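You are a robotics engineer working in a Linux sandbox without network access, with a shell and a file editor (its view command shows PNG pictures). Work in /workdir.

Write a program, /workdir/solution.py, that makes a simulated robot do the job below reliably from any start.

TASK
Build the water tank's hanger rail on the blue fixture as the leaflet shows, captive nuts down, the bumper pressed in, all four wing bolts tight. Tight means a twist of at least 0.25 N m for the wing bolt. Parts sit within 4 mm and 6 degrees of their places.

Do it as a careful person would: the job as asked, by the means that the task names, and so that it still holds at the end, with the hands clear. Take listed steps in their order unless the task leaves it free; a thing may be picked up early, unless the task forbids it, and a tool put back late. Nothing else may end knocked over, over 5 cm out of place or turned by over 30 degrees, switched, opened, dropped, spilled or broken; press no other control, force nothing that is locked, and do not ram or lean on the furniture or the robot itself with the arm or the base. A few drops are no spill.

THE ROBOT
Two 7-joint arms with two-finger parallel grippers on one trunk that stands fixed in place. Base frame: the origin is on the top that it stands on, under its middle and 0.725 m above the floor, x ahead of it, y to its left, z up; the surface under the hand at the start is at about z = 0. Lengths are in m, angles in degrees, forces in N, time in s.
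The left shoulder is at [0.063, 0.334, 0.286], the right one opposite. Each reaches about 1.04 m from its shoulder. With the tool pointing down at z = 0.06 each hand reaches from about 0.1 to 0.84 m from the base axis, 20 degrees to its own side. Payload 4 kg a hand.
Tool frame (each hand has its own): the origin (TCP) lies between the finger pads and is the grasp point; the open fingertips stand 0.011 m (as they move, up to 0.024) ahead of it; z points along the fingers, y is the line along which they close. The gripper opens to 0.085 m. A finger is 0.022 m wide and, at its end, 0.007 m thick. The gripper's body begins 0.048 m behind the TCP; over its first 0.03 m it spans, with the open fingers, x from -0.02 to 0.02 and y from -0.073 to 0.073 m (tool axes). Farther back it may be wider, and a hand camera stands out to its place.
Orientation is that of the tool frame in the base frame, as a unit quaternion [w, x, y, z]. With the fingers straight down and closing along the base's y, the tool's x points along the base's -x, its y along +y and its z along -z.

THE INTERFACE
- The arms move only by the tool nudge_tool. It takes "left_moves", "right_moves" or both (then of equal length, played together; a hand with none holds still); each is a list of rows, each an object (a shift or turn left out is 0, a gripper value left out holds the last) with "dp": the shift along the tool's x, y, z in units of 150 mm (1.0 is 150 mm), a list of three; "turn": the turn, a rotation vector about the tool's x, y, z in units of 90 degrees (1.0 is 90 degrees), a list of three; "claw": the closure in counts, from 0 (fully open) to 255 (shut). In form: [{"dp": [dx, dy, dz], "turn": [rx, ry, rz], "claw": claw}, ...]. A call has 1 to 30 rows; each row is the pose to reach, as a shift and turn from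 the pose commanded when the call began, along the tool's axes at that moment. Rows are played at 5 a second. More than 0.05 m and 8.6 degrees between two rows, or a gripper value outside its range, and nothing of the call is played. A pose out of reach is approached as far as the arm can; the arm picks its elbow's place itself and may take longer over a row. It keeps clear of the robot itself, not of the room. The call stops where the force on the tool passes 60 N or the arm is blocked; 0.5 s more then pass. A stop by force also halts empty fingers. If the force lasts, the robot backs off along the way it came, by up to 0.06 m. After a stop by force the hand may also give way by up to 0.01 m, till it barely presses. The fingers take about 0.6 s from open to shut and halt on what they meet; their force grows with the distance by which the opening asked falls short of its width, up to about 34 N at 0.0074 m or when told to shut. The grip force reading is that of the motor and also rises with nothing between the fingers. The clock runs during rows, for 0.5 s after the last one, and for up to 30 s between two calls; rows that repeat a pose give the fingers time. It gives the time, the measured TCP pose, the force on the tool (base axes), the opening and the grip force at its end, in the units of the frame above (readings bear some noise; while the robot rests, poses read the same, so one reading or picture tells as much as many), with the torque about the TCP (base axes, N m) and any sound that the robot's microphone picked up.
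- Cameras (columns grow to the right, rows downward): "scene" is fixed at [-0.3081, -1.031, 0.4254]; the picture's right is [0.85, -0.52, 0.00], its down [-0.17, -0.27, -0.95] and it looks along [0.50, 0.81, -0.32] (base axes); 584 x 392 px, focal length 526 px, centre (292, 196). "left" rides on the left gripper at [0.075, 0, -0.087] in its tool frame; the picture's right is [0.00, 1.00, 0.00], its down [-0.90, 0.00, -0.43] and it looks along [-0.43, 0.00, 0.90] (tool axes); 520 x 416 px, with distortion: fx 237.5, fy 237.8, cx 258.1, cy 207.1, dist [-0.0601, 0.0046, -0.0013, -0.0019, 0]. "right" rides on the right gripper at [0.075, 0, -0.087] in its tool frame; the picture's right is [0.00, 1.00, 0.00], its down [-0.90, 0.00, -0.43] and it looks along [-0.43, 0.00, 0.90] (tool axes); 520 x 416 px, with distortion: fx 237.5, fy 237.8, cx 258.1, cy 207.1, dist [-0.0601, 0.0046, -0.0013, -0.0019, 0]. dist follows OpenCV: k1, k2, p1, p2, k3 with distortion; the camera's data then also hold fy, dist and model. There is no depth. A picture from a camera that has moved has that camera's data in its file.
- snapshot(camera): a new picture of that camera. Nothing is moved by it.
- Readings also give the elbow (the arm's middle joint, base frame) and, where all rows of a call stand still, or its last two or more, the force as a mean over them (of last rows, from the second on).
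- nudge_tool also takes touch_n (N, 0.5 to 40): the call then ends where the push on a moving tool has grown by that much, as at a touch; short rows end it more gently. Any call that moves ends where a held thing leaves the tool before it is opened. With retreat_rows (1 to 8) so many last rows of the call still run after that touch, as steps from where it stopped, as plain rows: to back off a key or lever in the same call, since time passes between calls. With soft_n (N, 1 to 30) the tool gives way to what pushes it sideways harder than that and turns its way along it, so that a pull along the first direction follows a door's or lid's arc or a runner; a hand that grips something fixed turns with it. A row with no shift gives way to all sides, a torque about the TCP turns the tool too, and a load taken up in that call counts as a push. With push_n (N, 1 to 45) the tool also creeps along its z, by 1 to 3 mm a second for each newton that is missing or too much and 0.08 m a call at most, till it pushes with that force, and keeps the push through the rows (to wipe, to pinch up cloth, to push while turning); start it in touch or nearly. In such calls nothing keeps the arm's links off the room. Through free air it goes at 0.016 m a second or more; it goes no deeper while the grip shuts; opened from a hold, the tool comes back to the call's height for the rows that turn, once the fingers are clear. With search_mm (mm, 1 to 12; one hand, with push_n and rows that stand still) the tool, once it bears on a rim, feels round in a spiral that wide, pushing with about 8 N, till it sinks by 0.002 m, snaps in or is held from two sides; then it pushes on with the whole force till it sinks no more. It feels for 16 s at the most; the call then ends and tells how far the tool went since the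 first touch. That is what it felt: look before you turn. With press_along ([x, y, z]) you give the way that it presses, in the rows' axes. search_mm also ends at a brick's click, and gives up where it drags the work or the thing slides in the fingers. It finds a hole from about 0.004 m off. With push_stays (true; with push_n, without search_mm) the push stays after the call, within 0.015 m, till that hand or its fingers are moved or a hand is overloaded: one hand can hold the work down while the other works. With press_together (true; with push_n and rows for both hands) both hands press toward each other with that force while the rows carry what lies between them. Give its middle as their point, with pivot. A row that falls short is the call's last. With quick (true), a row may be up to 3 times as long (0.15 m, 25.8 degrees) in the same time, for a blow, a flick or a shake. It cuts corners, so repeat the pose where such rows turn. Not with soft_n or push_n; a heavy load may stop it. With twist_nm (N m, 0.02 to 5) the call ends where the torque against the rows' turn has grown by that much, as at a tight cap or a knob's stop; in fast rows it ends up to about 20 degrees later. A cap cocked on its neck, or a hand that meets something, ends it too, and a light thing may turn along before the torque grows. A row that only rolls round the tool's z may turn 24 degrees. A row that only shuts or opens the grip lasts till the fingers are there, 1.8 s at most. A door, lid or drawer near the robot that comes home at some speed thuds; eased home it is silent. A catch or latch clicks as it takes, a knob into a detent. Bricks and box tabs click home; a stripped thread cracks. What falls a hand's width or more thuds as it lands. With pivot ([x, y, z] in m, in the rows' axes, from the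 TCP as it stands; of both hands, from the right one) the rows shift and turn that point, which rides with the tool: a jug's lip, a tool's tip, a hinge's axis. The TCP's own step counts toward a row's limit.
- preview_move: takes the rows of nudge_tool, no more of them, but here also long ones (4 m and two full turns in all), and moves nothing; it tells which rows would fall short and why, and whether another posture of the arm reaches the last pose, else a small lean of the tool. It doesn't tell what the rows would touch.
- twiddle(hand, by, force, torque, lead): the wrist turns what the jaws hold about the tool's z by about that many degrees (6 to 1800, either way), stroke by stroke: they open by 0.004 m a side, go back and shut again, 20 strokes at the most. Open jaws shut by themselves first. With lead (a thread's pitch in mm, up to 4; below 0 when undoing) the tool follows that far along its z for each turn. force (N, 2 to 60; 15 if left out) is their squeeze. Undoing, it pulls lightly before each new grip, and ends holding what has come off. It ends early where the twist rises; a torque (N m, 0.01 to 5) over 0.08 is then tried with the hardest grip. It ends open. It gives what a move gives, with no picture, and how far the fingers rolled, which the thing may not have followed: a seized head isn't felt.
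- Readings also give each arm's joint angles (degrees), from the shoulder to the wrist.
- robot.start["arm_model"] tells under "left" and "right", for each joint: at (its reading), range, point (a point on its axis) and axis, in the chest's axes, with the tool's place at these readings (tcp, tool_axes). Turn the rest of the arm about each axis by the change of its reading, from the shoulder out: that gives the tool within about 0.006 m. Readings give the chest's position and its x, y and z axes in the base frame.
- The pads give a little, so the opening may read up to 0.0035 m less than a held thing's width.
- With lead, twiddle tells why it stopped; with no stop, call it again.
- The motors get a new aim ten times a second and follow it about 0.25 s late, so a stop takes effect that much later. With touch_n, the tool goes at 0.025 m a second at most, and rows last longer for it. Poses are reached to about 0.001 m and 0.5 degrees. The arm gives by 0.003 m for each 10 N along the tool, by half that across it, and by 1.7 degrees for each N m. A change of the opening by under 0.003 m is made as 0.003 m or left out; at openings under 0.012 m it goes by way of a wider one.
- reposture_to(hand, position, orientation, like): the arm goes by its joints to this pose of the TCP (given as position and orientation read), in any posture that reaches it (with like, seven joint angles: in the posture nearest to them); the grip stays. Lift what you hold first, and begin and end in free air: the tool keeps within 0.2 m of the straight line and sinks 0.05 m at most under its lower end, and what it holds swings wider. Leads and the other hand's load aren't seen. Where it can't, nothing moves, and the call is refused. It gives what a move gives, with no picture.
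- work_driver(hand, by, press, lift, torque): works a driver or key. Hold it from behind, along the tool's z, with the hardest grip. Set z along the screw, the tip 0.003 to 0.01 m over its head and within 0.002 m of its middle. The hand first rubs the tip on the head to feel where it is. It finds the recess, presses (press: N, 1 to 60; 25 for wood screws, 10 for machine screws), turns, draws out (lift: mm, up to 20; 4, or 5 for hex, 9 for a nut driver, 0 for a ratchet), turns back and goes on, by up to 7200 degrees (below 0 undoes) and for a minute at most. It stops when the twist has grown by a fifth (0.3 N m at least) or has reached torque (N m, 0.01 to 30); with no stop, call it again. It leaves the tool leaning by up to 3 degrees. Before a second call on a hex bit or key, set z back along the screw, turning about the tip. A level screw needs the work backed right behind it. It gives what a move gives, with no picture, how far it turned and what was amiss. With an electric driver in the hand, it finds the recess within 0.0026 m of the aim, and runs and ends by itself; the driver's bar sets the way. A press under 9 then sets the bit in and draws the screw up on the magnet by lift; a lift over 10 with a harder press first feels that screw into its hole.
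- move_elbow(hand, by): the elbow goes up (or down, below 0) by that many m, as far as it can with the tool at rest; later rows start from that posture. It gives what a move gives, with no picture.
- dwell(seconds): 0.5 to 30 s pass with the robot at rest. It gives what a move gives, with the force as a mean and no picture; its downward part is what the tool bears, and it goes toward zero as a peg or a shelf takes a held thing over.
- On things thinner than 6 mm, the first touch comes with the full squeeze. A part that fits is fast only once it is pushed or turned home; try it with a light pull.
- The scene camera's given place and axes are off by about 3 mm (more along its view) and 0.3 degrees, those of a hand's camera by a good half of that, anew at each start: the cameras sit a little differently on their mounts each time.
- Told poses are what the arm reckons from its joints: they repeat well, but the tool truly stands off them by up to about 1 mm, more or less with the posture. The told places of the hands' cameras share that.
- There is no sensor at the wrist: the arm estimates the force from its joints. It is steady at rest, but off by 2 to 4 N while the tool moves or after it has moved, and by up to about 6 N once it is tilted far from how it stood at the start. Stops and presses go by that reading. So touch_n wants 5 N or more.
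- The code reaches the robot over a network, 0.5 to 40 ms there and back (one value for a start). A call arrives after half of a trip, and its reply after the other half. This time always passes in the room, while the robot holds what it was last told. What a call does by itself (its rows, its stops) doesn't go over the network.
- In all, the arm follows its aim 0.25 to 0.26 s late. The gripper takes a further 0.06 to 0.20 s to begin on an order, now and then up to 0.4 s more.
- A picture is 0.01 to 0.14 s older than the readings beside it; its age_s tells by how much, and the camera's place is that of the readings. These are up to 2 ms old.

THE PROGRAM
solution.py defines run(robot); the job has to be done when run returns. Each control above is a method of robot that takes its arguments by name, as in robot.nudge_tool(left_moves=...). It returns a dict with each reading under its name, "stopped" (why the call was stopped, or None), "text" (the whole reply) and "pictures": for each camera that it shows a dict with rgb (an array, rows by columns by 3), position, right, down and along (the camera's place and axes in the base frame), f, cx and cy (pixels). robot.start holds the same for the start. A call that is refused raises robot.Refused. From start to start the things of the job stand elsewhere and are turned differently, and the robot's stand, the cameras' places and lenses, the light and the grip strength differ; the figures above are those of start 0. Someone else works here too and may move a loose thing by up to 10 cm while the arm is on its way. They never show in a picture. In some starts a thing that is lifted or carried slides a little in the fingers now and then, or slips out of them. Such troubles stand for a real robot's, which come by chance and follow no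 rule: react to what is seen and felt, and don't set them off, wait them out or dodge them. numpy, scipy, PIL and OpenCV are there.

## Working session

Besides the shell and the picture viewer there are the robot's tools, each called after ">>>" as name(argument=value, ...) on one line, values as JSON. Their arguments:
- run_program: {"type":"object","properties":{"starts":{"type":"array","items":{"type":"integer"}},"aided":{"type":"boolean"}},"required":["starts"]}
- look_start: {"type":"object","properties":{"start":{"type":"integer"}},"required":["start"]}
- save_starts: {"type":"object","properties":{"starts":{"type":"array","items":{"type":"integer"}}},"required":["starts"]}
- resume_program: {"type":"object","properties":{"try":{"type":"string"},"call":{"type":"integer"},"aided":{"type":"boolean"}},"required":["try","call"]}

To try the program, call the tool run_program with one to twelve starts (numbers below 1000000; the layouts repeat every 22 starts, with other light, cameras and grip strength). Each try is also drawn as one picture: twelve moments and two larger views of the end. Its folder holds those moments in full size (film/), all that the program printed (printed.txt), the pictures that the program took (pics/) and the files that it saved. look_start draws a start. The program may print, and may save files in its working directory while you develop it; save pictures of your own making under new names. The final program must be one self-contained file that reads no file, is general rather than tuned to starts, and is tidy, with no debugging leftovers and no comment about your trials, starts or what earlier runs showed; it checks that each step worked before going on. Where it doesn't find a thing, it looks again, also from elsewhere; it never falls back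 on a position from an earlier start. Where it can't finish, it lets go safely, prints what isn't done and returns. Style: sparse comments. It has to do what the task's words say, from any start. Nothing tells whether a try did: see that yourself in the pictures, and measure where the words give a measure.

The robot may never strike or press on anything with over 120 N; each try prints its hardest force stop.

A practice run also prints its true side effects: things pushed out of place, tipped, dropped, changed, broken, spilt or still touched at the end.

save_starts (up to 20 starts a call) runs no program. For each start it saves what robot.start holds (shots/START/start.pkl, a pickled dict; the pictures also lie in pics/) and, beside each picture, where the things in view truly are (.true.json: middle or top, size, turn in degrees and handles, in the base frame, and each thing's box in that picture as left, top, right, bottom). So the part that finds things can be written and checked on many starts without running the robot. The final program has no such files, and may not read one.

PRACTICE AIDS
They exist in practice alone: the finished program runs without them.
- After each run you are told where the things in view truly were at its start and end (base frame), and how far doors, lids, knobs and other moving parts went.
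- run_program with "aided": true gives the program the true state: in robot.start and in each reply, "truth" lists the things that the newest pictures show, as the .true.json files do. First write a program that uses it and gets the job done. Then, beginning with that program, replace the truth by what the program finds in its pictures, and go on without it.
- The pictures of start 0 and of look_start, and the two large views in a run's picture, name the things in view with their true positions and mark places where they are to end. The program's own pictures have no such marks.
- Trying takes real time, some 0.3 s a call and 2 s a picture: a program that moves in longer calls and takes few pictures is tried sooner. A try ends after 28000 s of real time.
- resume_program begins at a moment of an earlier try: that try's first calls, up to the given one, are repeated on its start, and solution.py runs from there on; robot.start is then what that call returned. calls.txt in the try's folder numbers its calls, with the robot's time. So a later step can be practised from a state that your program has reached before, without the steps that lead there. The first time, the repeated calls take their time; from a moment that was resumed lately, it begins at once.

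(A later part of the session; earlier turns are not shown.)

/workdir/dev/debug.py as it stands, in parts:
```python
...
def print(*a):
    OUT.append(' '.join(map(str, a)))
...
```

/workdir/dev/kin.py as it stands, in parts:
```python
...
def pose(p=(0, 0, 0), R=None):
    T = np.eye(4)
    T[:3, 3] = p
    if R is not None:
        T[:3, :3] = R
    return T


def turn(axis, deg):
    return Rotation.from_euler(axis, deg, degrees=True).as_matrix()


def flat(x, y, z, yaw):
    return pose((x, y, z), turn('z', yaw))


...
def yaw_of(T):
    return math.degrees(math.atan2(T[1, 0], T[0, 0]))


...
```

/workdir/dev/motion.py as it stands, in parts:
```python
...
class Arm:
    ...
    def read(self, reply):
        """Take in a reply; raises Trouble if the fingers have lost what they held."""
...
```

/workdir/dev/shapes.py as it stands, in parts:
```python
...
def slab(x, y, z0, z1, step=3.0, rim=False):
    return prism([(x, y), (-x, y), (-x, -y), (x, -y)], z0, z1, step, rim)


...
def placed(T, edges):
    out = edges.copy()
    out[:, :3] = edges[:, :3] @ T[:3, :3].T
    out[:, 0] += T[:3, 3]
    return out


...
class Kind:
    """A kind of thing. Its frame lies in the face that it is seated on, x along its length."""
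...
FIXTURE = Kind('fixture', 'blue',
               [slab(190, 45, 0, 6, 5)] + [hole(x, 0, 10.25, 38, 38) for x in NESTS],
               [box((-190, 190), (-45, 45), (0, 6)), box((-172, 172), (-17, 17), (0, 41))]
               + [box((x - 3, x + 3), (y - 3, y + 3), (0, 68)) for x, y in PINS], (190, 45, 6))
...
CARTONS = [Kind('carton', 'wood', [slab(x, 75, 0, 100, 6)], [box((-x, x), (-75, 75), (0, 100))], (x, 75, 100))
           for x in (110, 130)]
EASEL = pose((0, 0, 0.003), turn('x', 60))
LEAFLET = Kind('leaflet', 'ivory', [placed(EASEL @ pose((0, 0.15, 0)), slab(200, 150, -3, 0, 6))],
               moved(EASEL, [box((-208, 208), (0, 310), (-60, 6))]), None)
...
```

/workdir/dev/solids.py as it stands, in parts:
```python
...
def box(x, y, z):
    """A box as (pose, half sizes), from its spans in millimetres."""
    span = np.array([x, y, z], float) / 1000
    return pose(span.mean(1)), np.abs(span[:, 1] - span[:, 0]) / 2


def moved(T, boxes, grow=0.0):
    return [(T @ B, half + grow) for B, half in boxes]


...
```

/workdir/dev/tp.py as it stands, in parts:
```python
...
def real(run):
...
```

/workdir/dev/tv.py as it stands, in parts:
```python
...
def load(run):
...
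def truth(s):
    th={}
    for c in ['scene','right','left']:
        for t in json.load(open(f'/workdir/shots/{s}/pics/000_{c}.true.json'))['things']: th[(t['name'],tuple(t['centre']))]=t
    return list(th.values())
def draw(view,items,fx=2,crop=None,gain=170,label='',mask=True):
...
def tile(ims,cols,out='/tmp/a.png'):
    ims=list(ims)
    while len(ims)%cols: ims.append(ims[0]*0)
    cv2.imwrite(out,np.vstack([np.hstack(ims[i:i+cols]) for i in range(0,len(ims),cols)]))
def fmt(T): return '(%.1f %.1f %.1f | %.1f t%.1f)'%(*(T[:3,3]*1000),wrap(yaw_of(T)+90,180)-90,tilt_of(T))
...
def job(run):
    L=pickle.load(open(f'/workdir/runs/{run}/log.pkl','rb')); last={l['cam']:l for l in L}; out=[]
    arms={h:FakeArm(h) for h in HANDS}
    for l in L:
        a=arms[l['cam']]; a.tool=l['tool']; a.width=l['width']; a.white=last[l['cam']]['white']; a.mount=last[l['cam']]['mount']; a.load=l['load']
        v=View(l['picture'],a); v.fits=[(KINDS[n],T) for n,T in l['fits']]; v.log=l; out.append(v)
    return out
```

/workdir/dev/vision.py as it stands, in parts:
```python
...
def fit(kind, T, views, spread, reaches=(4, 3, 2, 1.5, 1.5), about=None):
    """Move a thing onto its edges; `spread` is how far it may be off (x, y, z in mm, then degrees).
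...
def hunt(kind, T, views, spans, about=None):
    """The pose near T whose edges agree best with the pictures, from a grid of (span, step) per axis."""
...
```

```bash
cd /workdir; cat dev/tv.py; ls runs | tail -14; sed -n 1,110p runs/025_start6/out.txt | cut -c1-220
```

```text
"""offline harness for the vision code"""
import pickle, json, sys, time
src=''.join(open(f'/workdir/dev/{n}.py').read() for n in ('kin','solids','shapes','vision'))
exec(src)
class FakeArm:
    def __init__(s,name): s.name=name; s.white=None; s.mount=np.eye(4); s.load=[]
def load(run):
    L=pickle.load(open(f'/workdir/runs/{run}/log.pkl','rb'))
    arms={h:FakeArm(h) for h in HANDS}; out=[]
    for l in L:
        if isinstance(l,tuple):
            p=l[2]; cam=l[1]
            if cam=='scene': out.append(None); continue
            a=arms[cam]
            if len(l)>4: a.tool,_,a.width=l[4][cam]
            else:
                u,_,vt=np.linalg.svd(np.array([p[k] for k in ('right','down','along')],float).T)
                a.tool=pose(p['position'],u@vt)@inv(CAMERA); a.width=0.085
        else:
            a=arms[l['cam']]; a.tool=l['tool']; a.width=l['width']; p=l['picture']
        out.append(View(p,a))
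    return out
def truth(s):
    th={}
    for c in ['scene','right','left']:
        for t in json.load(open(f'/workdir/shots/{s}/pics/000_{c}.true.json'))['things']: th[(t['name'],tuple(t['centre']))]=t
    return list(th.values())
def draw(view,items,fx=2,crop=None,gain=170,label='',mask=True):
    a=np.clip(view.rgb[:,:,::-1]*gain,0,255)
    if mask: a=a+(1-view.clear[...,None])*np.array([40,0,0])
    a=np.ascontiguousarray(cv2.resize(np.clip(a,0,255).astype(np.uint8),None,fx=fx,fy=fx,interpolation=cv2.INTER_CUBIC))
    for kind,T in items:
        _,uv,out=view.outline(kind,inv(view.camera)@T)
        for u in (uv+0.5)*fx-0.5: cv2.circle(a,(int(round(u[0]*16)),int(round(u[1]*16))),12,(0,255,0),-1,cv2.LINE_AA,4)
    if crop is not None:
        c,w,h=crop
        a=cv2.getRectSubPix(a,(int(w*fx),int(h*fx)),(float(c[0]*fx),float(c[1]*fx)))
    cv2.putText(a,label,(5,15),0,0.5,(0,255,255),1)
    return a
def tile(ims,cols,out='/tmp/a.png'):
    ims=list(ims)
    while len(ims)%cols: ims.append(ims[0]*0)
    cv2.imwrite(out,np.vstack([np.hstack(ims[i:i+cols]) for i in range(0,len(ims),cols)]))
def fmt(T): return '(%.1f %.1f %.1f | %.1f t%.1f)'%(*(T[:3,3]*1000),wrap(yaw_of(T)+90,180)-90,tilt_of(T))
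def calibrated(run):
    V=load(run)
    c=[(spot(FIXTURE,v,0,(0.18,-0.22),(0.24,0.25),1),v) for v in V[:2]]
    (sc,T),v=max(((a[0],v) for a,v in c if a),key=lambda a:a[0][0])
    T,met,n=fit(FIXTURE,T,[v],(5,5,0,0,0,5))
    calibrate(V[6:10],T); W,_=calibrate(V[10:14],T)
    return V,W
def nearest(th,name,T):
    c=[t for t in th if name in t['name']]
    if not c: return '?'
    t=min(c,key=lambda t:np.hypot(*(np.array(t['centre'][:2])-T[:2,3])))
    d=(T[:2,3]-t['centre'][:2])*1000
    return '[%.1f %.1f %.1f]'%(*d,wrap(yaw_of(T)-t['yaw'],180)) if np.hypot(*d)<15 else '[-]'
KINDS = {k.name:k for k in [FIXTURE, RACK, BOARD, BLOCK, LEAFLET, PLATE, RAIL, BUMPER, PAD, BRACKET, BUSH, BOLT]}
def job(run):
    L=pickle.load(open(f'/workdir/runs/{run}/log.pkl','rb')); last={l['cam']:l for l in L}; out=[]
    arms={h:FakeArm(h) for h in HANDS}
    for l in L:
        a=arms[l['cam']]; a.tool=l['tool']; a.width=l['width']; a.white=last[l['cam']]['white']; a.mount=last[l['cam']]['mount']; a.load=l['load']
        v=View(l['picture'],a); v.fits=[(KINDS[n],T) for n,T in l['fits']]; v.log=l; out.append(v)
    return out
023_start1
024_start1
025_start0
025_start1
025_start10
025_start11
025_start2
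025_start3
025_start4
025_start5
025_start6
025_start7
025_start8
025_start9
  c1 t3 repos r  p[447.5, -401.4, 320.1] f[1.0, -0.0, 1.0] m[-0.12, 0.37, -0.03] w85.2 g0  
  c2 t7 repos r  p[162.1, -611.6, 305.7] f[1.0, 2.0, 0.0] m[-0.26, 0.37, -0.13] w85.2 g0  
  c3 t23 repos l  p[357.3, 200.6, 339.7] f[-1.0, -1.0, 1.0] m[0.05, 0.07, 0.1] w85.2 g0  
  c6 t28 repos r  p[357.3, -200.0, 339.0] f[1.0, 0.0, 0.0] m[-0.07, 0.34, 0.16] w85.2 g0  
  c9 t53 repos r  p[392.9, -87.6, 309.1] f[1.0, -0.0, -1.0] m[0.0, 0.32, -0.15] w85.2 g0  
  c12 t60 repos l  p[392.1, 512.5, 309.2] f[0.0, -1.0, -1.0] m[0.38, 0.06, 0.23] w85.2 g0  
  c15 t70 repos r  p[319.8, -479.4, 305.4] f[1.0, 1.0, 2.0] m[-0.13, 0.19, 0.05] w85.2 g0  
  c16 t76 repos l  p[238.7, 163.0, 169.0] f[2.0, -2.0, 0.0] m[0.29, 0.42, -0.14] w85.2 g0  
  c19 t93 repos l  p[209.8, 133.3, 169.2] f[-1.0, 0.0, 0.0] m[-0.01, -0.05, 0.11] w85.2 g0  
  c22 t97 repos l  p[181.0, 157.3, 169.2] f[1.0, 1.0, 1.0] m[0.08, 0.19, -0.03] w85.2 g0  
  c25 t108 repos l  p[209.5, 154.0, 172.0] f[-0.0, 0.0, 1.0] m[0.09, 0.2, -0.08] w85.2 g0  
  c28 t112 repos l  p[329.2, 376.3, 233.0] f[-1.0, -1.0, 0.0] m[0.18, -0.04, 0.17] w85.2 g0  
  c29 t116 repos l  p[162.3, 611.8, 305.8] f[1.0, 1.0, -0.0] m[-0.08, 0.11, 0.22] w85.2 g0  
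  c30 t118 repos r  p[470.1, -149.2, 269.0] f[1.0, -0.0, -0.0] m[-0.08, 0.34, -0.08] w85.2 g0  
  c31 t120 repos r  p[237.7, 212.0, 169.7] f[0.0, 1.0, 0.0] m[-0.24, 0.12, -0.03] w85.2 g0  
  c34 t127 repos r  p[210.1, 183.3, 169.7] f[0.0, 1.0, -0.0] m[-0.3, 0.03, -0.2] w85.2 g0  
  c37 t135 repos r  p[217.8, 212.1, 171.9] f[0.0, 0.0, -1.0] m[0.02, 0.13, 0.08] w85.2 g0  
  c40 t141 repos r  p[209.9, 204.9, 171.9] f[1.0, -1.0, -0.0] m[0.08, 0.33, 0.17] w85.2 g0  
  c43 t176 repos l  p[128.8, 555.4, 219.3] f[0.0, 2.0, 1.0] m[-0.13, 0.16, -0.03] w85.2 g0  
  c46 t179 repos r  p[175.0, -81.1, 219.4] f[1.0, -0.0, 0.0] m[0.06, 0.52, -0.04] w85.2 g0  
* checkpoint 48
* [c48 p13] plan anchor plate left lean -37 grip 40 from (102.4 577.8 25.0|118.0 t0.0) to (209.7 349.5 41.0|90.1 t0.0) cost 5.4
  c49 t195 repos r  p[319.9, -479.5, 305.8] f[1.0, 2.0, 0.0] m[-0.22, 0.35, -0.13] w85.2 g0  
  c50 t196 nudge l  p[128.8, 555.4, 219.3] f[0.0, 2.0, 1.0] m[-0.14, 0.15, -0.02] w56.4 g0  
  c51 t204 repos l  p[99.3, 583.4, 148.3] f[0.0, -3.0, 3.0] m[0.75, 0.24, 0.27] w56.4 g0  
  c52 t205 nudge l  p[99.4, 584.0, 89.3] f[1.0, 0.0, 2.0] m[0.37, 0.44, 0.07] w56.4 g0  
* [c53 p14] refit anchor plate (103.2 576.8 25.0|117.8 t0.0) d(0.8 -1.0 0.0|0.0 0.0 -0.3) met 0.96 n140 truth-est[-1.2 0.2 -0.3 y0]
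  c54 t205 nudge l  p[99.6, 582.9, 67.7] f[1.0, -1.0, 2.0] m[0.53, 0.17, 0.04] w56.4 g0  
  c55 t207 nudge l {'touch_n': 10} p[99.8, 582.9, 44.3] f[0.0, -1.0, -0.0] m[0.36, 0.16, 0.1] w56.4 g0  
  c56 t209 nudge l  p[99.7, 583.0, 44.3] f[-0.0, -1.0, -0.0] m[0.33, 0.1, 0.07] w40.1 g36  
  c57 t210 nudge l  p[100.4, 582.6, 89.3] f[-1.0, -2.0, -2.0] m[0.29, 0.13, 0.23] w40.1 g36  
  c58 t211 nudge l  p[100.0, 583.4, 152.7] f[2.0, -2.0, -3.0] m[0.16, 0.23, -0.11] w40.1 g37  
  c59 t214 repos l  p[209.8, 356.7, 151.0] f[0.0, -0.0, 0.0] m[0.53, 0.02, 0.05] w40.1 g36  
  c60 t215 nudge l  p[209.2, 356.1, 108.7] f[1.0, -2.0, 0.0] m[0.52, 0.39, 0.09] w40.1 g36  
* [c61 p15] refit anchor plate (209.3 349.0 89.5|89.7 t0.1) d(0.1 -0.0 0.1|0.3 -0.0 -0.0) met 0.89 n67 truth-est[-0.3 1.0 0.2 y0]
* [c61 p15] refit anchor plate (209.3 349.1 89.6|89.7 t0.3) d(0.1 0.1 0.2|0.5 -0.0 0.0) met 0.81 n67 truth-est[-0.3 0.9 0.2 y0]
  c62 t217 nudge l {'touch_n': 10} p[209.6, 357.3, 92.0] f[0.0, -0.0, 1.0] m[0.3, 0.14, 0.05] w40.1 g36  
  c63 t218 nudge l {'touch_n': 10} p[210.3, 355.8, 92.4] f[-0.0, -0.0, -0.0] m[0.12, 0.21, 0.09] w40.1 g36  
  c64 t218 nudge l {'touch_n': 10} p[209.2, 355.9, 92.0] f[1.0, -2.0, -1.0] m[0.37, 0.31, 0.04] w40.1 g36  
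  c65 t222 nudge l {'touch_n': 8} p[209.8, 357.6, 62.8] f[1.0, -1.0, 1.0] m[0.5, 0.22, 0.0] w40.1 g36  
* [c65 p15] short 0.0024
  c66 t223 nudge l  p[209.8, 357.6, 62.8] f[1.0, -1.0, 2.0] m[0.48, 0.23, -0.01] w49.7 g0  
  c67 t225 nudge l  p[209.7, 357.5, 107.4] f[-0.0, -1.0, 0.0] m[0.35, 0.21, 0.11] w49.7 g0  
* [c68 p16] refit anchor plate (210.4 349.9 40.9|90.0 t0.3) d(0.7 0.4 -0.1|0.1 0.3 -0.0) met 0.87 n140 truth-est[-0.3 1.1 -0.1 y-0]
* checkpoint 68
* [c68 p16] plan anchor plate right lean 30 grip 40 from (144.7 498.3 25.0|118.0 t0.0) to (209.8 259.5 41.0|90.1 t0.0) cost 3.7
  c69 t226 nudge l  p[209.6, 357.2, 141.8] f[0.0, -2.0, 1.0] m[0.41, 0.3, -0.11] w49.7 g0  
  c70 t228 repos l  p[162.0, 612.2, 306.0] f[1.0, -1.0, -0.0] m[0.15, 0.09, -0.02] w49.7 g0  
  c71 t229 nudge r  p[319.7, -479.8, 305.7] f[1.0, 1.0, 0.0] m[-0.17, 0.31, -0.16] w55.9 g0  
  c72 t232 repos r  p[587.8, -28.6, 276.5] f[2.0, 2.0, 0.0] m[-0.2, 0.23, -0.08] w56.4 g0  
  c73 t234 repos r  p[392.3, 369.7, 247.3] f[3.0, 1.0, 1.0] m[-0.5, 0.32, -0.03] w56.4 g1 STOP stopped (right hand): the force on the tool passed its limit at 207 N (the readings are from after the stop) stopped (right h
* [c73 p16] TROUBLE the right arm stopped on its way: stopped (right hand): the force on the tool passed its limit at 207 N (the readings are from after the stop); the commanded pose is now the measured one
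* checkpoint 73
* [c73 p16] plan anchor plate left lean -30 grip 40 from (144.7 498.3 25.0|118.0 t0.0) to (209.8 259.5 41.0|-89.9 t0.0) cost 3.9
  c74 t238 repos r  p[594.2, -154.5, 310.6] f[2.0, 0.0, 1.0] m[-0.17, 0.42, 0.12] w55.9 g0  
  c75 t240 repos r  p[319.0, -480.5, 305.4] f[2.0, 2.0, -1.0] m[-0.29, 0.45, -0.12] w55.9 g0  
  c76 t241 nudge l  p[161.9, 612.0, 306.0] f[2.0, -1.0, 0.0] m[0.15, 0.28, 0.02] w56.4 g0  
  c77 t243 repos l  p[141.8, 503.5, 147.5] f[-1.0, -2.0, 1.0] m[0.43, 0.05, 0.25] w56.4 g0  
  c78 t244 nudge l  p[142.3, 503.3, 90.9] f[1.0, 0.0, 2.0] m[0.36, 0.27, 0.05] w56.4 g0  
* [c79 p17] refit anchor plate (143.6 505.7 25.0|112.7 t0.0) d(-1.2 7.4 0.0|0.0 0.0 -5.3) met 0.41 n140 truth-est[-14.6 -5.7 -0.2 y1]
* [c79 p17] TROUBLE a anchor plate is not where it should be
* checkpoint 79
  c80 t245 nudge l  p[141.6, 503.7, 140.9] f[1.0, 0.0, -2.0] m[0.13, 0.02, -0.06] w56.4 g0  
  c81 t247 repos l  p[144.6, 519.1, 190.0] f[-2.0, 0.0, 0.0] m[-0.04, -0.15, 0.01] w56.4 g0  
* [c83 p18] refit anchor plate (143.0 505.6 25.0|113.3 t0.0) d(-1.7 7.2 0.0|0.0 0.0 -4.7) met 0.42 n169 truth-est[-14.0 -5.6 -0.3 y1]
* [c83 p18] refit anchor plate (103.3 575.7 25.0|114.4 t0.0) d(0.9 -2.1 0.0|0.0 0.0 -3.7) met 0.20 n149 truth-est[60.7 39.3 -0.3 y-0]
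* [c83 p18] refit anchor plate (143.0 505.6 25.0|113.3 t0.0) d(-1.7 7.2 0.0|0.0 0.0 -4.7) met 0.42 n169 truth-est[-14.0 -5.6 -0.3 y1]
  c84 t255 repos l  p[173.5, 498.4, 189.0] f[-2.0, -0.0, 2.0] m[-0.2, -0.44, 0.1] w56.4 g0  
* [c86 p19] refit anchor plate (145.1 500.4 25.0|113.6 t0.0) d(0.4 2.0 0.0|0.0 0.0 -4.4) met 0.35 n116 truth-est[-16.1 -0.4 -0.3 y0]
* [c86 p19] refit anchor plate (104.4 573.8 25.0|114.5 t0.0) d(2.0 -4.0 0.0|0.0 0.0 -3.5) met 0.18 n140 truth-est[59.6 41.2 -0.3 y-1]
* [c86 p19] refit anchor plate (145.1 500.4 25.0|113.6 t0.0) d(0.4 2.0 0.0|0.0 0.0 -4.4) met 0.35 n116 truth-est[-16.1 -0.4 -0.3 y0]
  c87 t271 repos l  p[116.4, 498.1, 189.0] f[0.0, -1.0, -0.0] m[0.27, -0.04, 0.19] w56.4 g0  
* [c89 p20] refit anchor plate (145.5 500.6 25.0|114.3 t0.0) d(0.8 2.2 0.0|0.0 0.0 -3.8) met 0.31 n116 truth-est[-16.5 -0.6 -0.3 y-0]
* [c89 p20] refit anchor plate (103.1 587.2 25.0|123.1 t0.0) d(0.7 9.4 0.0|0.0 0.0 5.1) met 0.27 n57 truth-est[60.9 27.8 -0.3 y-9]
* [c89 p20] refit anchor plate (145.5 500.6 25.0|114.3 t0.0) d(0.8 2.2 0.0|0.0 0.0 -3.8) met 0.31 n116 truth-est[-16.5 -0.6 -0.3 y-0]
  c90 t281 repos l  p[144.6, 520.0, 189.8] f[-1.0, 0.0, 1.0] m[-0.26, 0.06, 0.08] w56.4 g0  
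* [c92 p21] refit anchor plate (143.0 505.5 25.0|113.8 t0.0) d(-1.7 7.1 0.0|0.0 0.0 -4.2) met 0.43 n169 truth-est[-14.0 -5.5 -0.3 y0]
* [c92 p21] refit anchor plate (103.3 575.7 25.0|114.0 t0.0) d(0.9 -2.1 0.0|0.0 0.0 -4.0) met 0.20 n149 truth-est[60.7 39.3 -0.3 y-0]
* [c92 p21] refit anchor plate (143.0 505.5 25.0|113.8 t0.0) d(-1.7 7.1 0.0|0.0 0.0 -4.2) met 0.43 n169 truth-est[-14.0 -5.5 -0.3 y0]
  c93 t293 repos l  p[143.9, 477.1, 190.3] f[-1.0, -0.0, -0.0] m[0.13, 0.09, 0.18] w56.4 g0  
* [c95 p22] refit anchor plate (148.8 494.9 25.0|114.2 t0.0) d(4.1 -3.4 0.0|0.0 0.0 -3.8) met 0.44 n169 truth-est[-19.8 5.1 -0.3 y-0]
* [c95 p22] refit anchor plate (95.0 580.1 25.0|112.1 t0.0) d(-7.4 2.3 0.0|0.0 0.0 -5.9) met 0.59 n20 truth-est[69.0 34.9 -0.3 y2]
* [c95 p22] refit anchor plate (148.8 494.9 25.0|114.2 t0.0) d(4.1 -3.4 0.0|0.0 0.0 -3.8) met 0.44 n169 truth-est[-19.8 5.1 -0.3 y-0]
Stopped: a anchor plate was not found again
  c96 t298 repos l  p[162.0, 611.7, 305.5] f[1.0, -1.0, -0.0] m[0.21, 0.33, -0.04] w56.4 g0  
Not done: 3 x anchor plate not in place; 1 x rail not in place; 1 x bumper not in place; 2 x pad not in place; 2 x bracket not in place; 4 x bush not in place; 4 x wing bolt not in place; bumper not pressed in; 4 x wing 
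```

```bash
cd /workdir; cat > /tmp/c.py <<'E'
exec(open('/workdir/dev/tp.py').read().split("if __name__")[0])
for s in range(12):
    c=real('025_start%d'%s)
    print(s,[(t.kind.name,np.round(t.T[:2,3]*1000).tolist(),round(yaw_of(t.T))) for t in c.things if t.kind in (LEAFLET,*CARTONS,FIXTURE)])
E
python3 /tmp/c.py; ls runs/025_start6 runs/025_start6/film; sed -n 70,76p runs/025_start6/calls.txt | cut -c1-400
```

```text
0 [('fixture', [210.0, -185.0], 90), ('carton', [569.0, -609.0], 95), ('carton', [564.0, 224.0], 88), ('leaflet', [491.0, -145.0], -86)]
1 [('fixture', [210.0, 214.0], 90), ('carton', [567.0, -209.0], 95), ('carton', [565.0, 624.0], 88), ('leaflet', [475.0, 250.0], -89)]
2 [('fixture', [210.0, 215.0], 90), ('carton', [567.0, -208.0], 95), ('carton', [565.0, 625.0], 88), ('leaflet', [488.0, 199.0], -92)]
3 [('fixture', [210.0, -185.0], 90), ('carton', [567.0, -607.0], 95), ('carton', [566.0, 225.0], 88), ('leaflet', [442.0, -179.0], -90)]
4 [('fixture', [209.0, 215.0], 90), ('carton', [566.0, -208.0], 95), ('carton', [566.0, 625.0], 88), ('leaflet', [443.0, 222.0], -92)]
5 [('fixture', [211.0, -185.0], 90), ('carton', [568.0, -610.0], 95), ('carton', [567.0, 225.0], 88), ('leaflet', [441.0, -185.0], -90)]
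6 [('fixture', [210.0, 215.0], 90), ('carton', [568.0, -210.0], 95), ('carton', [566.0, 625.0], 88), ('leaflet', [485.0, 238.0], -89)]
7 [('fixture', [211.0, 215.0], 90), ('carton', [568.0, -207.0], 95), ('carton', [566.0, 624.0], 88), ('leaflet', [484.0, 138.0], -90)]
8 [('fixture', [210.0, -185.0], 90), ('carton', [565.0, -609.0], 95), ('carton', [565.0, 225.0], 88), ('leaflet', [480.0, -254.0], -92)]
9 [('fixture', [210.0, 215.0], 90), ('carton', [567.0, -208.0], 95), ('carton', [564.0, 626.0], 88), ('leaflet', [455.0, 221.0], -89)]
10 [('fixture', [209.0, -186.0], 90), ('carton', [567.0, -609.0], 95), ('carton', [566.0, 224.0], 88), ('leaflet', [482.0, -154.0], -89)]
11 [('fixture', [209.0, -185.0], 90), ('carton', [566.0, -610.0], 95), ('carton', [563.0, 225.0], 88), ('leaflet', [488.0, -196.0], -92)]
runs/025_start6:
calls.txt
film
film.png
log.pkl
out.txt
pics
points.pkl
printed.txt
solution.py

runs/025_start6/film:
00_0s.png
01_23s.png
02_53s.png
03_70s.png
04_93s.png
05_116s.png
06_135s.png
07_195s.png
08_217s.png
09_241s.png
10_271s.png
11_298s.png
70 228.2 s reposture_to
71 229.3 s nudge_tool
72 232.2 s reposture_to
73 234.3 s reposture_to
74 237.5 s reposture_to
75 240.1 s reposture_to
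76 241.0 s nudge_tool
```

View /workdir/runs/025_start6/film/08_217s.png

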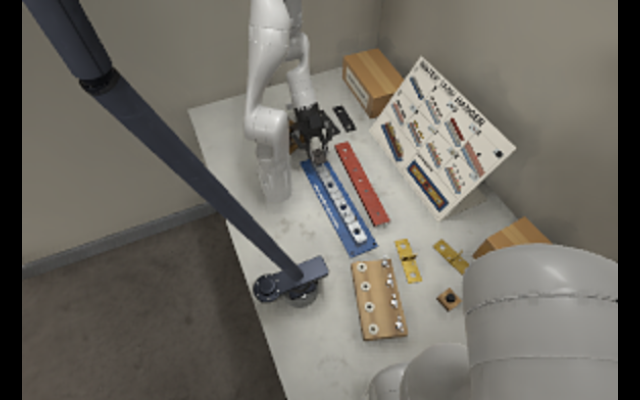

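```bash
cd /workdir; cat > /tmp/c.py <<'E'
exec(open('/workdir/dev/tv.py').read())
V=job('025_start6')
P=pickle.load(open('/workdir/runs/025_start6/points.pkl','rb')); P=P[min(P)]
T=[d['T'] for k,d,s in P['things'] if k==6][0]
tile([draw(V[i],[(LEAFLET,T)],1.3,mask=False) for i in (2,3)],2)
E
python3 /tmp/c.py
```

```text
(no output)
```

View /tmp/a.png

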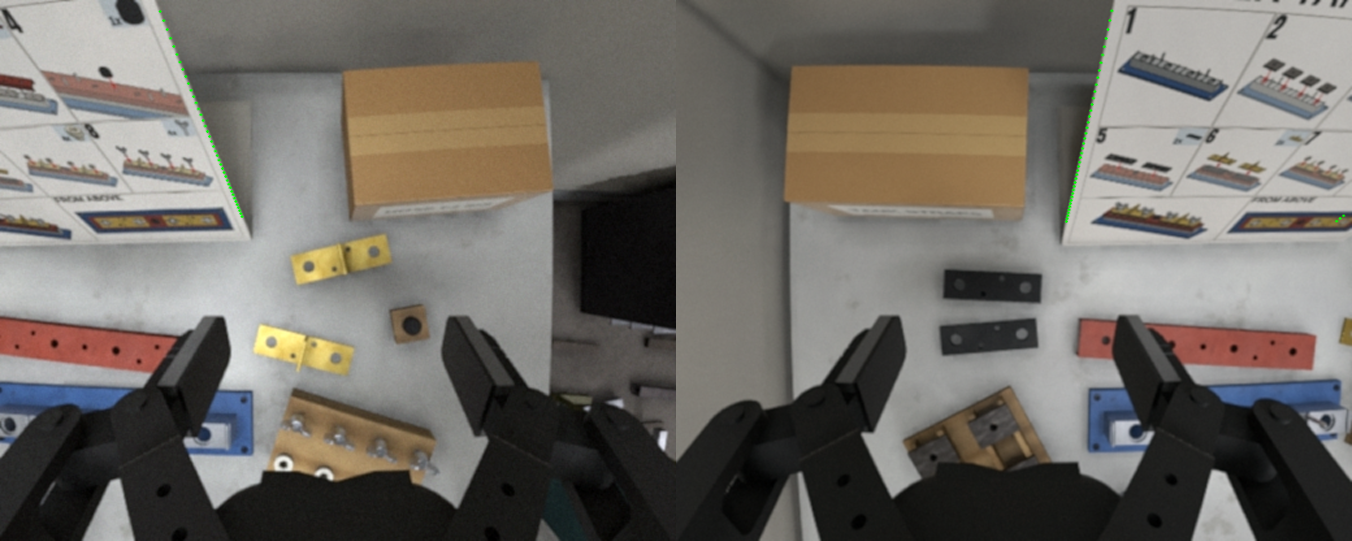

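```bash
cd /workdir; cat > /tmp/c.py <<'E'
exec(open('/workdir/dev/tv.py').read())
names=set()
for s in range(22):
    for t in truth(s): names.add(t['name'])
print(names)
for s in range(12):
    V=job('025_start%d'%s)
    P=pickle.load(open('/workdir/runs/025_start%d/points.pkl'%s,'rb')); P=P[min(P)]
    T=[d['T'] for k,d,_ in P['things'] if k==6][0]
    if s==0: ims=[]
    ims+=[draw(V[i],[(LEAFLET,T)],0.6,mask=False,label=str(s)) for i in (2,3)]
tile(ims,6)
E
python3 /tmp/c.py
```

```text
{'rubber pad', 'channel rail', 'flanged bush', 'wing bolt', 'rubber bumper', 'carton of tank straps', 'strap bracket', 'welded anchor plate'}
```

View /tmp/a.png

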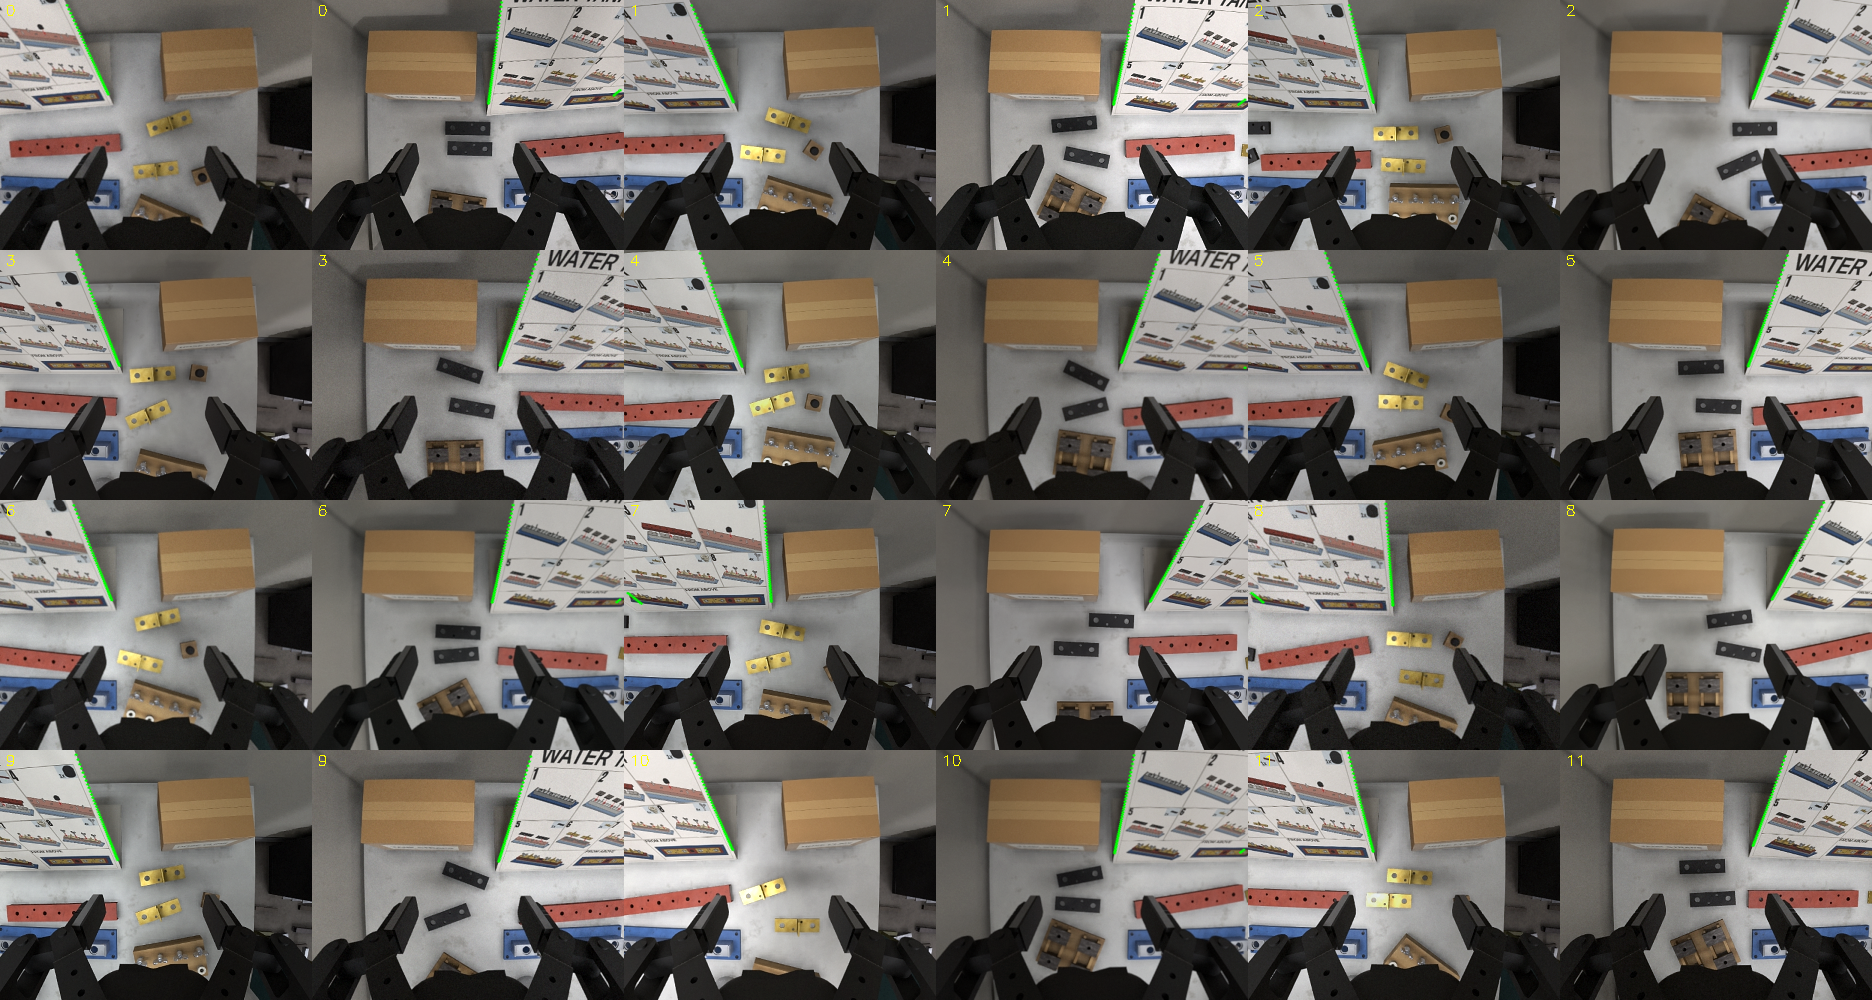

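```bash
cd /workdir; cat > /tmp/c.py <<'E'
exec(open('/workdir/dev/tv.py').read())
LEAFLET = Kind('leaflet', 'ivory', [placed(pose((0, 0.15, 0)), slab(200, 150, -3, 0, 6, True))],
               [box((-208, 208), (0, 310), (-60, 6))], None)
ims=[]
for s in range(12):
    V=job('025_start%d'%s)
    P=pickle.load(open('/workdir/runs/025_start%d/points.pkl'%s,'rb')); P=P[min(P)]
    y=[d['T'] for k,d,_ in P['things'] if k==0][0][1,3]
    views=V[2:4]; t0=time.time()
    foot=flat(0.455,y,0.003,-90); out=[]
    for lean in range(56,86,4):
        T=hunt(LEAFLET,foot@pose(R=turn('x',lean)),views,[(99,3),(48,3),(0,0),(0,0),(0,0),(4,2)],foot)
        about=T@pose(R=turn('x',-lean))
        out.append(fit(LEAFLET,T,views,(5,5,0,3,0,3),about=about))
    T,met,n=max(out,key=lambda o:o[1])
    print(s,fmt(T),'%.2f'%met,n,['%.2f'%o[1] for o in out],'%.1fs'%(time.time()-t0))
    ims+=[draw(V[i],[(LEAFLET,T)],0.6,mask=False,label=str(s)) for i in (2,3)]
tile(ims,6)
E
python3 /tmp/c.py
```

```text
0 (494.9 -144.3 3.0 | -85.7 t60.5) 0.96 163 ['0.93', '0.96', '0.96', '0.55', '0.35', '0.24', '0.22', '0.34'] 1.1s
1 (476.1 249.5 3.0 | -89.5 t59.7) 0.91 171 ['0.91', '0.90', '0.91', '0.69', '0.45', '0.34', '0.31', '0.33'] 0.9s
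2 (493.7 198.6 3.0 | -92.2 t61.1) 0.99 160 ['0.95', '0.98', '0.99', '0.66', '0.36', '0.31', '0.29', '0.28'] 0.9s
3 (447.7 -178.8 3.0 | -90.4 t60.8) 0.89 181 ['0.85', '0.86', '0.89', '0.58', '0.32', '0.25', '0.26', '0.29'] 0.9s
4 (446.5 222.3 3.0 | -92.1 t60.2) 0.90 184 ['0.86', '0.90', '0.88', '0.55', '0.53', '0.27', '0.26', '0.29'] 1.0s
5 (448.1 -185.2 3.0 | -90.3 t61.1) 0.91 184 ['0.85', '0.88', '0.91', '0.40', '0.37', '0.28', '0.32', '0.33'] 1.0s
6 (491.4 237.9 3.0 | -89.1 t60.9) 0.96 164 ['0.93', '0.95', '0.96', '0.65', '0.59', '0.30', '0.25', '0.28'] 1.0s
7 (488.3 137.9 3.0 | -89.6 t60.2) 0.86 171 ['0.84', '0.86', '0.85', '0.72', '0.67', '0.66', '0.28', '0.31'] 0.9s
8 (481.2 -254.1 3.0 | -91.7 t59.7) 0.88 173 ['0.88', '0.88', '0.84', '0.69', '0.63', '0.63', '0.27', '0.27'] 1.0s
9 (459.8 221.6 3.0 | -89.2 t60.8) 0.93 176 ['0.89', '0.91', '0.93', '0.59', '0.44', '0.35', '0.35', '0.37'] 1.0s
10 (485.3 -154.0 3.0 | -88.9 t60.4) 0.99 165 ['0.92', '0.99', '0.91', '0.69', '0.69', '0.29', '0.29', '0.30'] 1.0s
11 (491.7 -196.0 3.0 | -92.3 t60.3) 0.99 156 ['0.95', '0.99', '0.99', '0.66', '0.42', '0.31', '0.26', '0.35'] 1.0s
```

View /tmp/a.png

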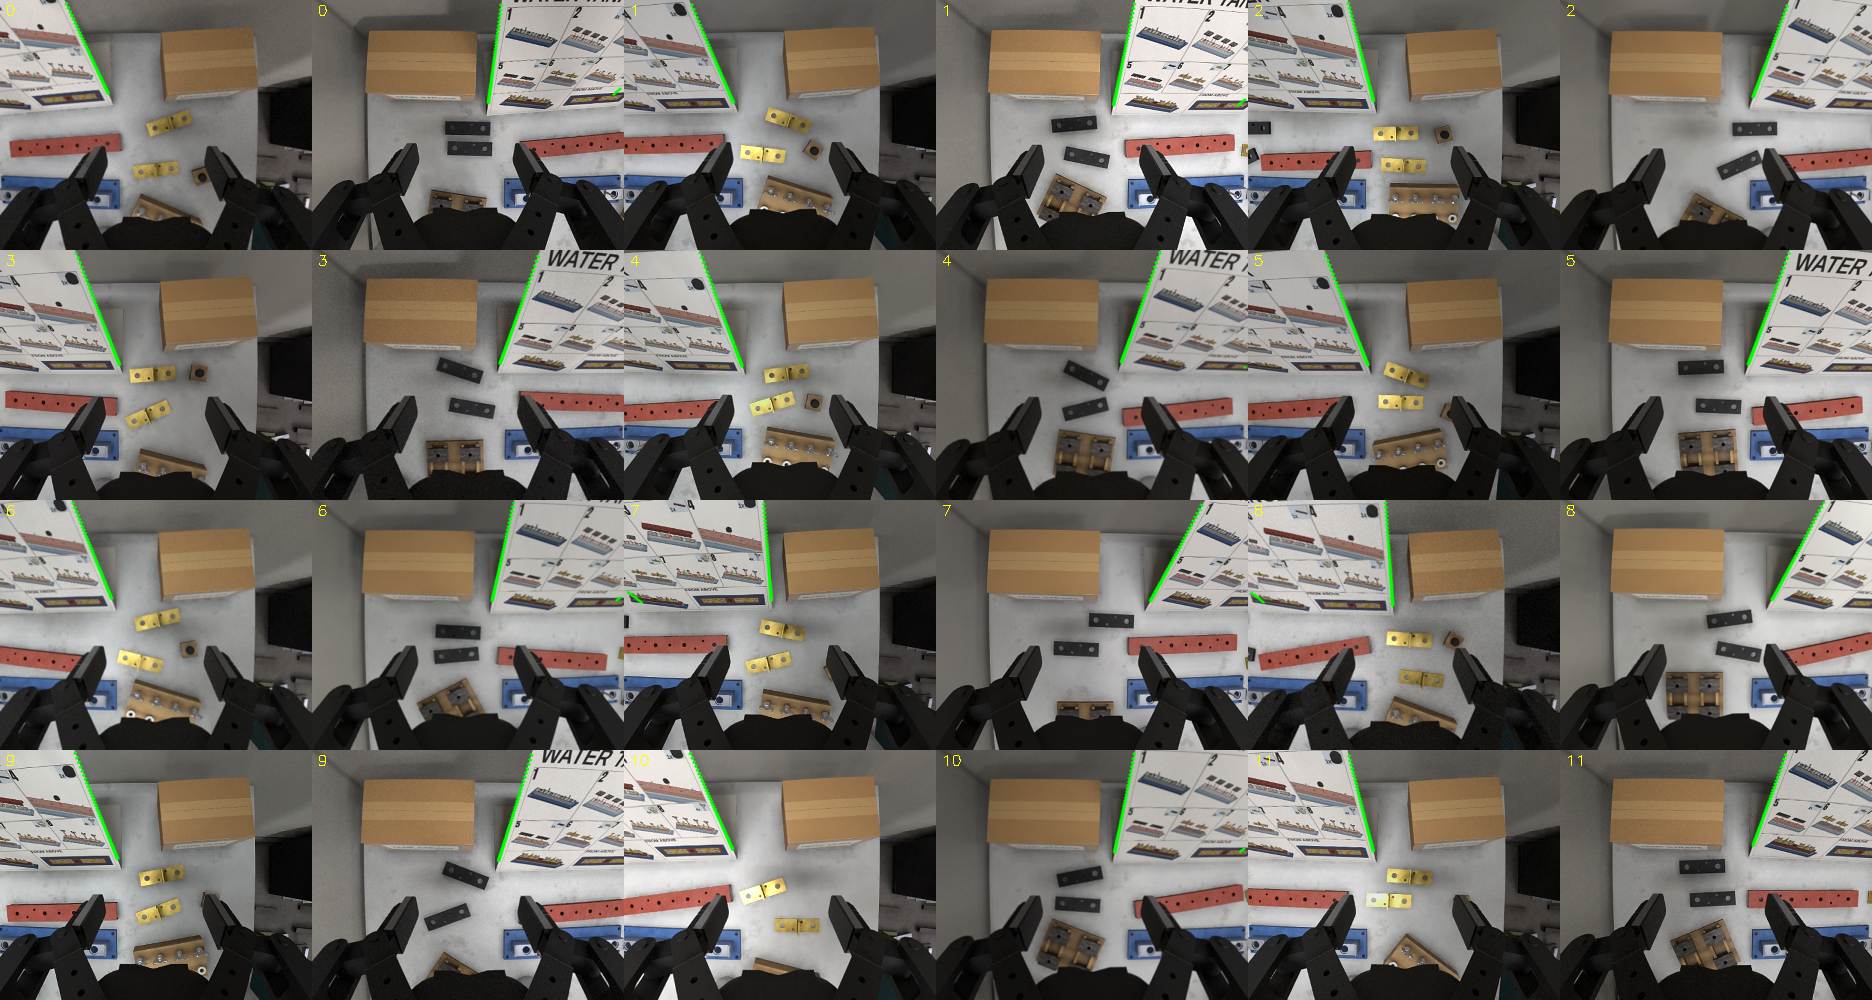

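```bash
cd /workdir; cat > /tmp/c.py <<'E'
exec(open('/workdir/dev/tv.py').read())
def mk(w): return Kind('leaflet', 'ivory', [placed(EASEL@pose((0, 0.15, 0)), slab(w, 150, -3, 0, 6, True))],
               moved(EASEL,[box((-208, 208), (-8, 310), (-60, 6))]), None)
ims=[]
for s in range(12):
    V=job('025_start%d'%s)
    P=pickle.load(open('/workdir/runs/025_start%d/points.pkl'%s,'rb')); P=P[min(P)]
    y=[d['T'] for k,d,_ in P['things'] if k==0][0][1,3]
    views=V[2:4]; t0=time.time()
    foot=flat(0.455,y,0.0,-90); out=[]
    for w in range(190,226,4):
        K=mk(w)
        T=hunt(K,foot,views,[(99,3),(48,3),(0,0),(0,0),(0,0),(4,2)])
        out.append((*fit(K,T,views,(5,5,0,1,0,3)),K,w))
    T,met,n,K,w=max(out,key=lambda o:o[1])
    print(s,w,fmt(T),'%.2f'%met,n,['%.2f'%o[1] for o in out],'%.1fs'%(time.time()-t0))
    if s in (0,3,6,7): ims+=[draw(V[i],[(K,T)],1,crop=((260,110),520,220),mask=False,label=str(s)) for i in (2,3)]
tile(ims,2)
E
python3 /tmp/c.py
```

```text
0 206 (477.5 -147.3 0.0 | -85.7 t0.6) 0.79 298 ['0.52', '0.76', '0.76', '0.77', '0.79', '0.78', '0.56', '0.55', '0.58'] 1.5s
1 210 (448.4 246.2 0.0 | -89.3 t0.1) 0.84 310 ['0.63', '0.70', '0.74', '0.77', '0.80', '0.84', '0.59', '0.59', '0.58'] 1.3s
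2 210 (458.8 200.8 0.0 | -91.9 t0.0) 0.88 311 ['0.66', '0.62', '0.72', '0.71', '0.72', '0.88', '0.49', '0.66', '0.64'] 1.4s
3 210 (422.1 -179.0 0.0 | -90.0 t0.7) 0.79 327 ['0.66', '0.69', '0.69', '0.67', '0.67', '0.79', '0.49', '0.45', '0.45'] 1.3s
4 198 (455.3 222.4 0.0 | -91.9 t0.9) 0.69 306 ['0.66', '0.66', '0.69', '0.69', '0.67', '0.45', '0.48', '0.46', '0.44'] 1.4s
5 198 (451.1 -185.3 0.0 | -90.5 t0.4) 0.79 309 ['0.67', '0.75', '0.79', '0.77', '0.75', '0.53', '0.54', '0.55', '0.51'] 1.4s
6 210 (456.1 234.8 0.0 | -88.9 t0.0) 0.82 307 ['0.59', '0.75', '0.79', '0.78', '0.79', '0.82', '0.57', '0.54', '0.54'] 1.4s
7 210 (461.3 145.1 0.0 | -89.4 t0.6) 0.69 302 ['0.47', '0.67', '0.62', '0.65', '0.62', '0.69', '0.47', '0.49', '0.49'] 1.4s
8 210 (452.8 -246.7 0.0 | -91.6 t0.0) 0.70 305 ['0.55', '0.66', '0.69', '0.65', '0.63', '0.70', '0.50', '0.47', '0.53'] 1.4s
9 210 (430.4 220.3 0.0 | -89.1 t0.1) 0.84 322 ['0.75', '0.79', '0.83', '0.81', '0.78', '0.84', '0.60', '0.55', '0.53'] 1.3s
10 206 (470.5 -156.2 0.0 | -89.2 t0.7) 0.76 299 ['0.48', '0.61', '0.75', '0.75', '0.76', '0.69', '0.57', '0.57', '0.62'] 1.4s
11 202 (482.1 -195.6 0.0 | -92.6 t0.2) 0.79 290 ['0.71', '0.72', '0.75', '0.79', '0.79', '0.76', '0.60', '0.57', '0.54'] 1.5s
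```

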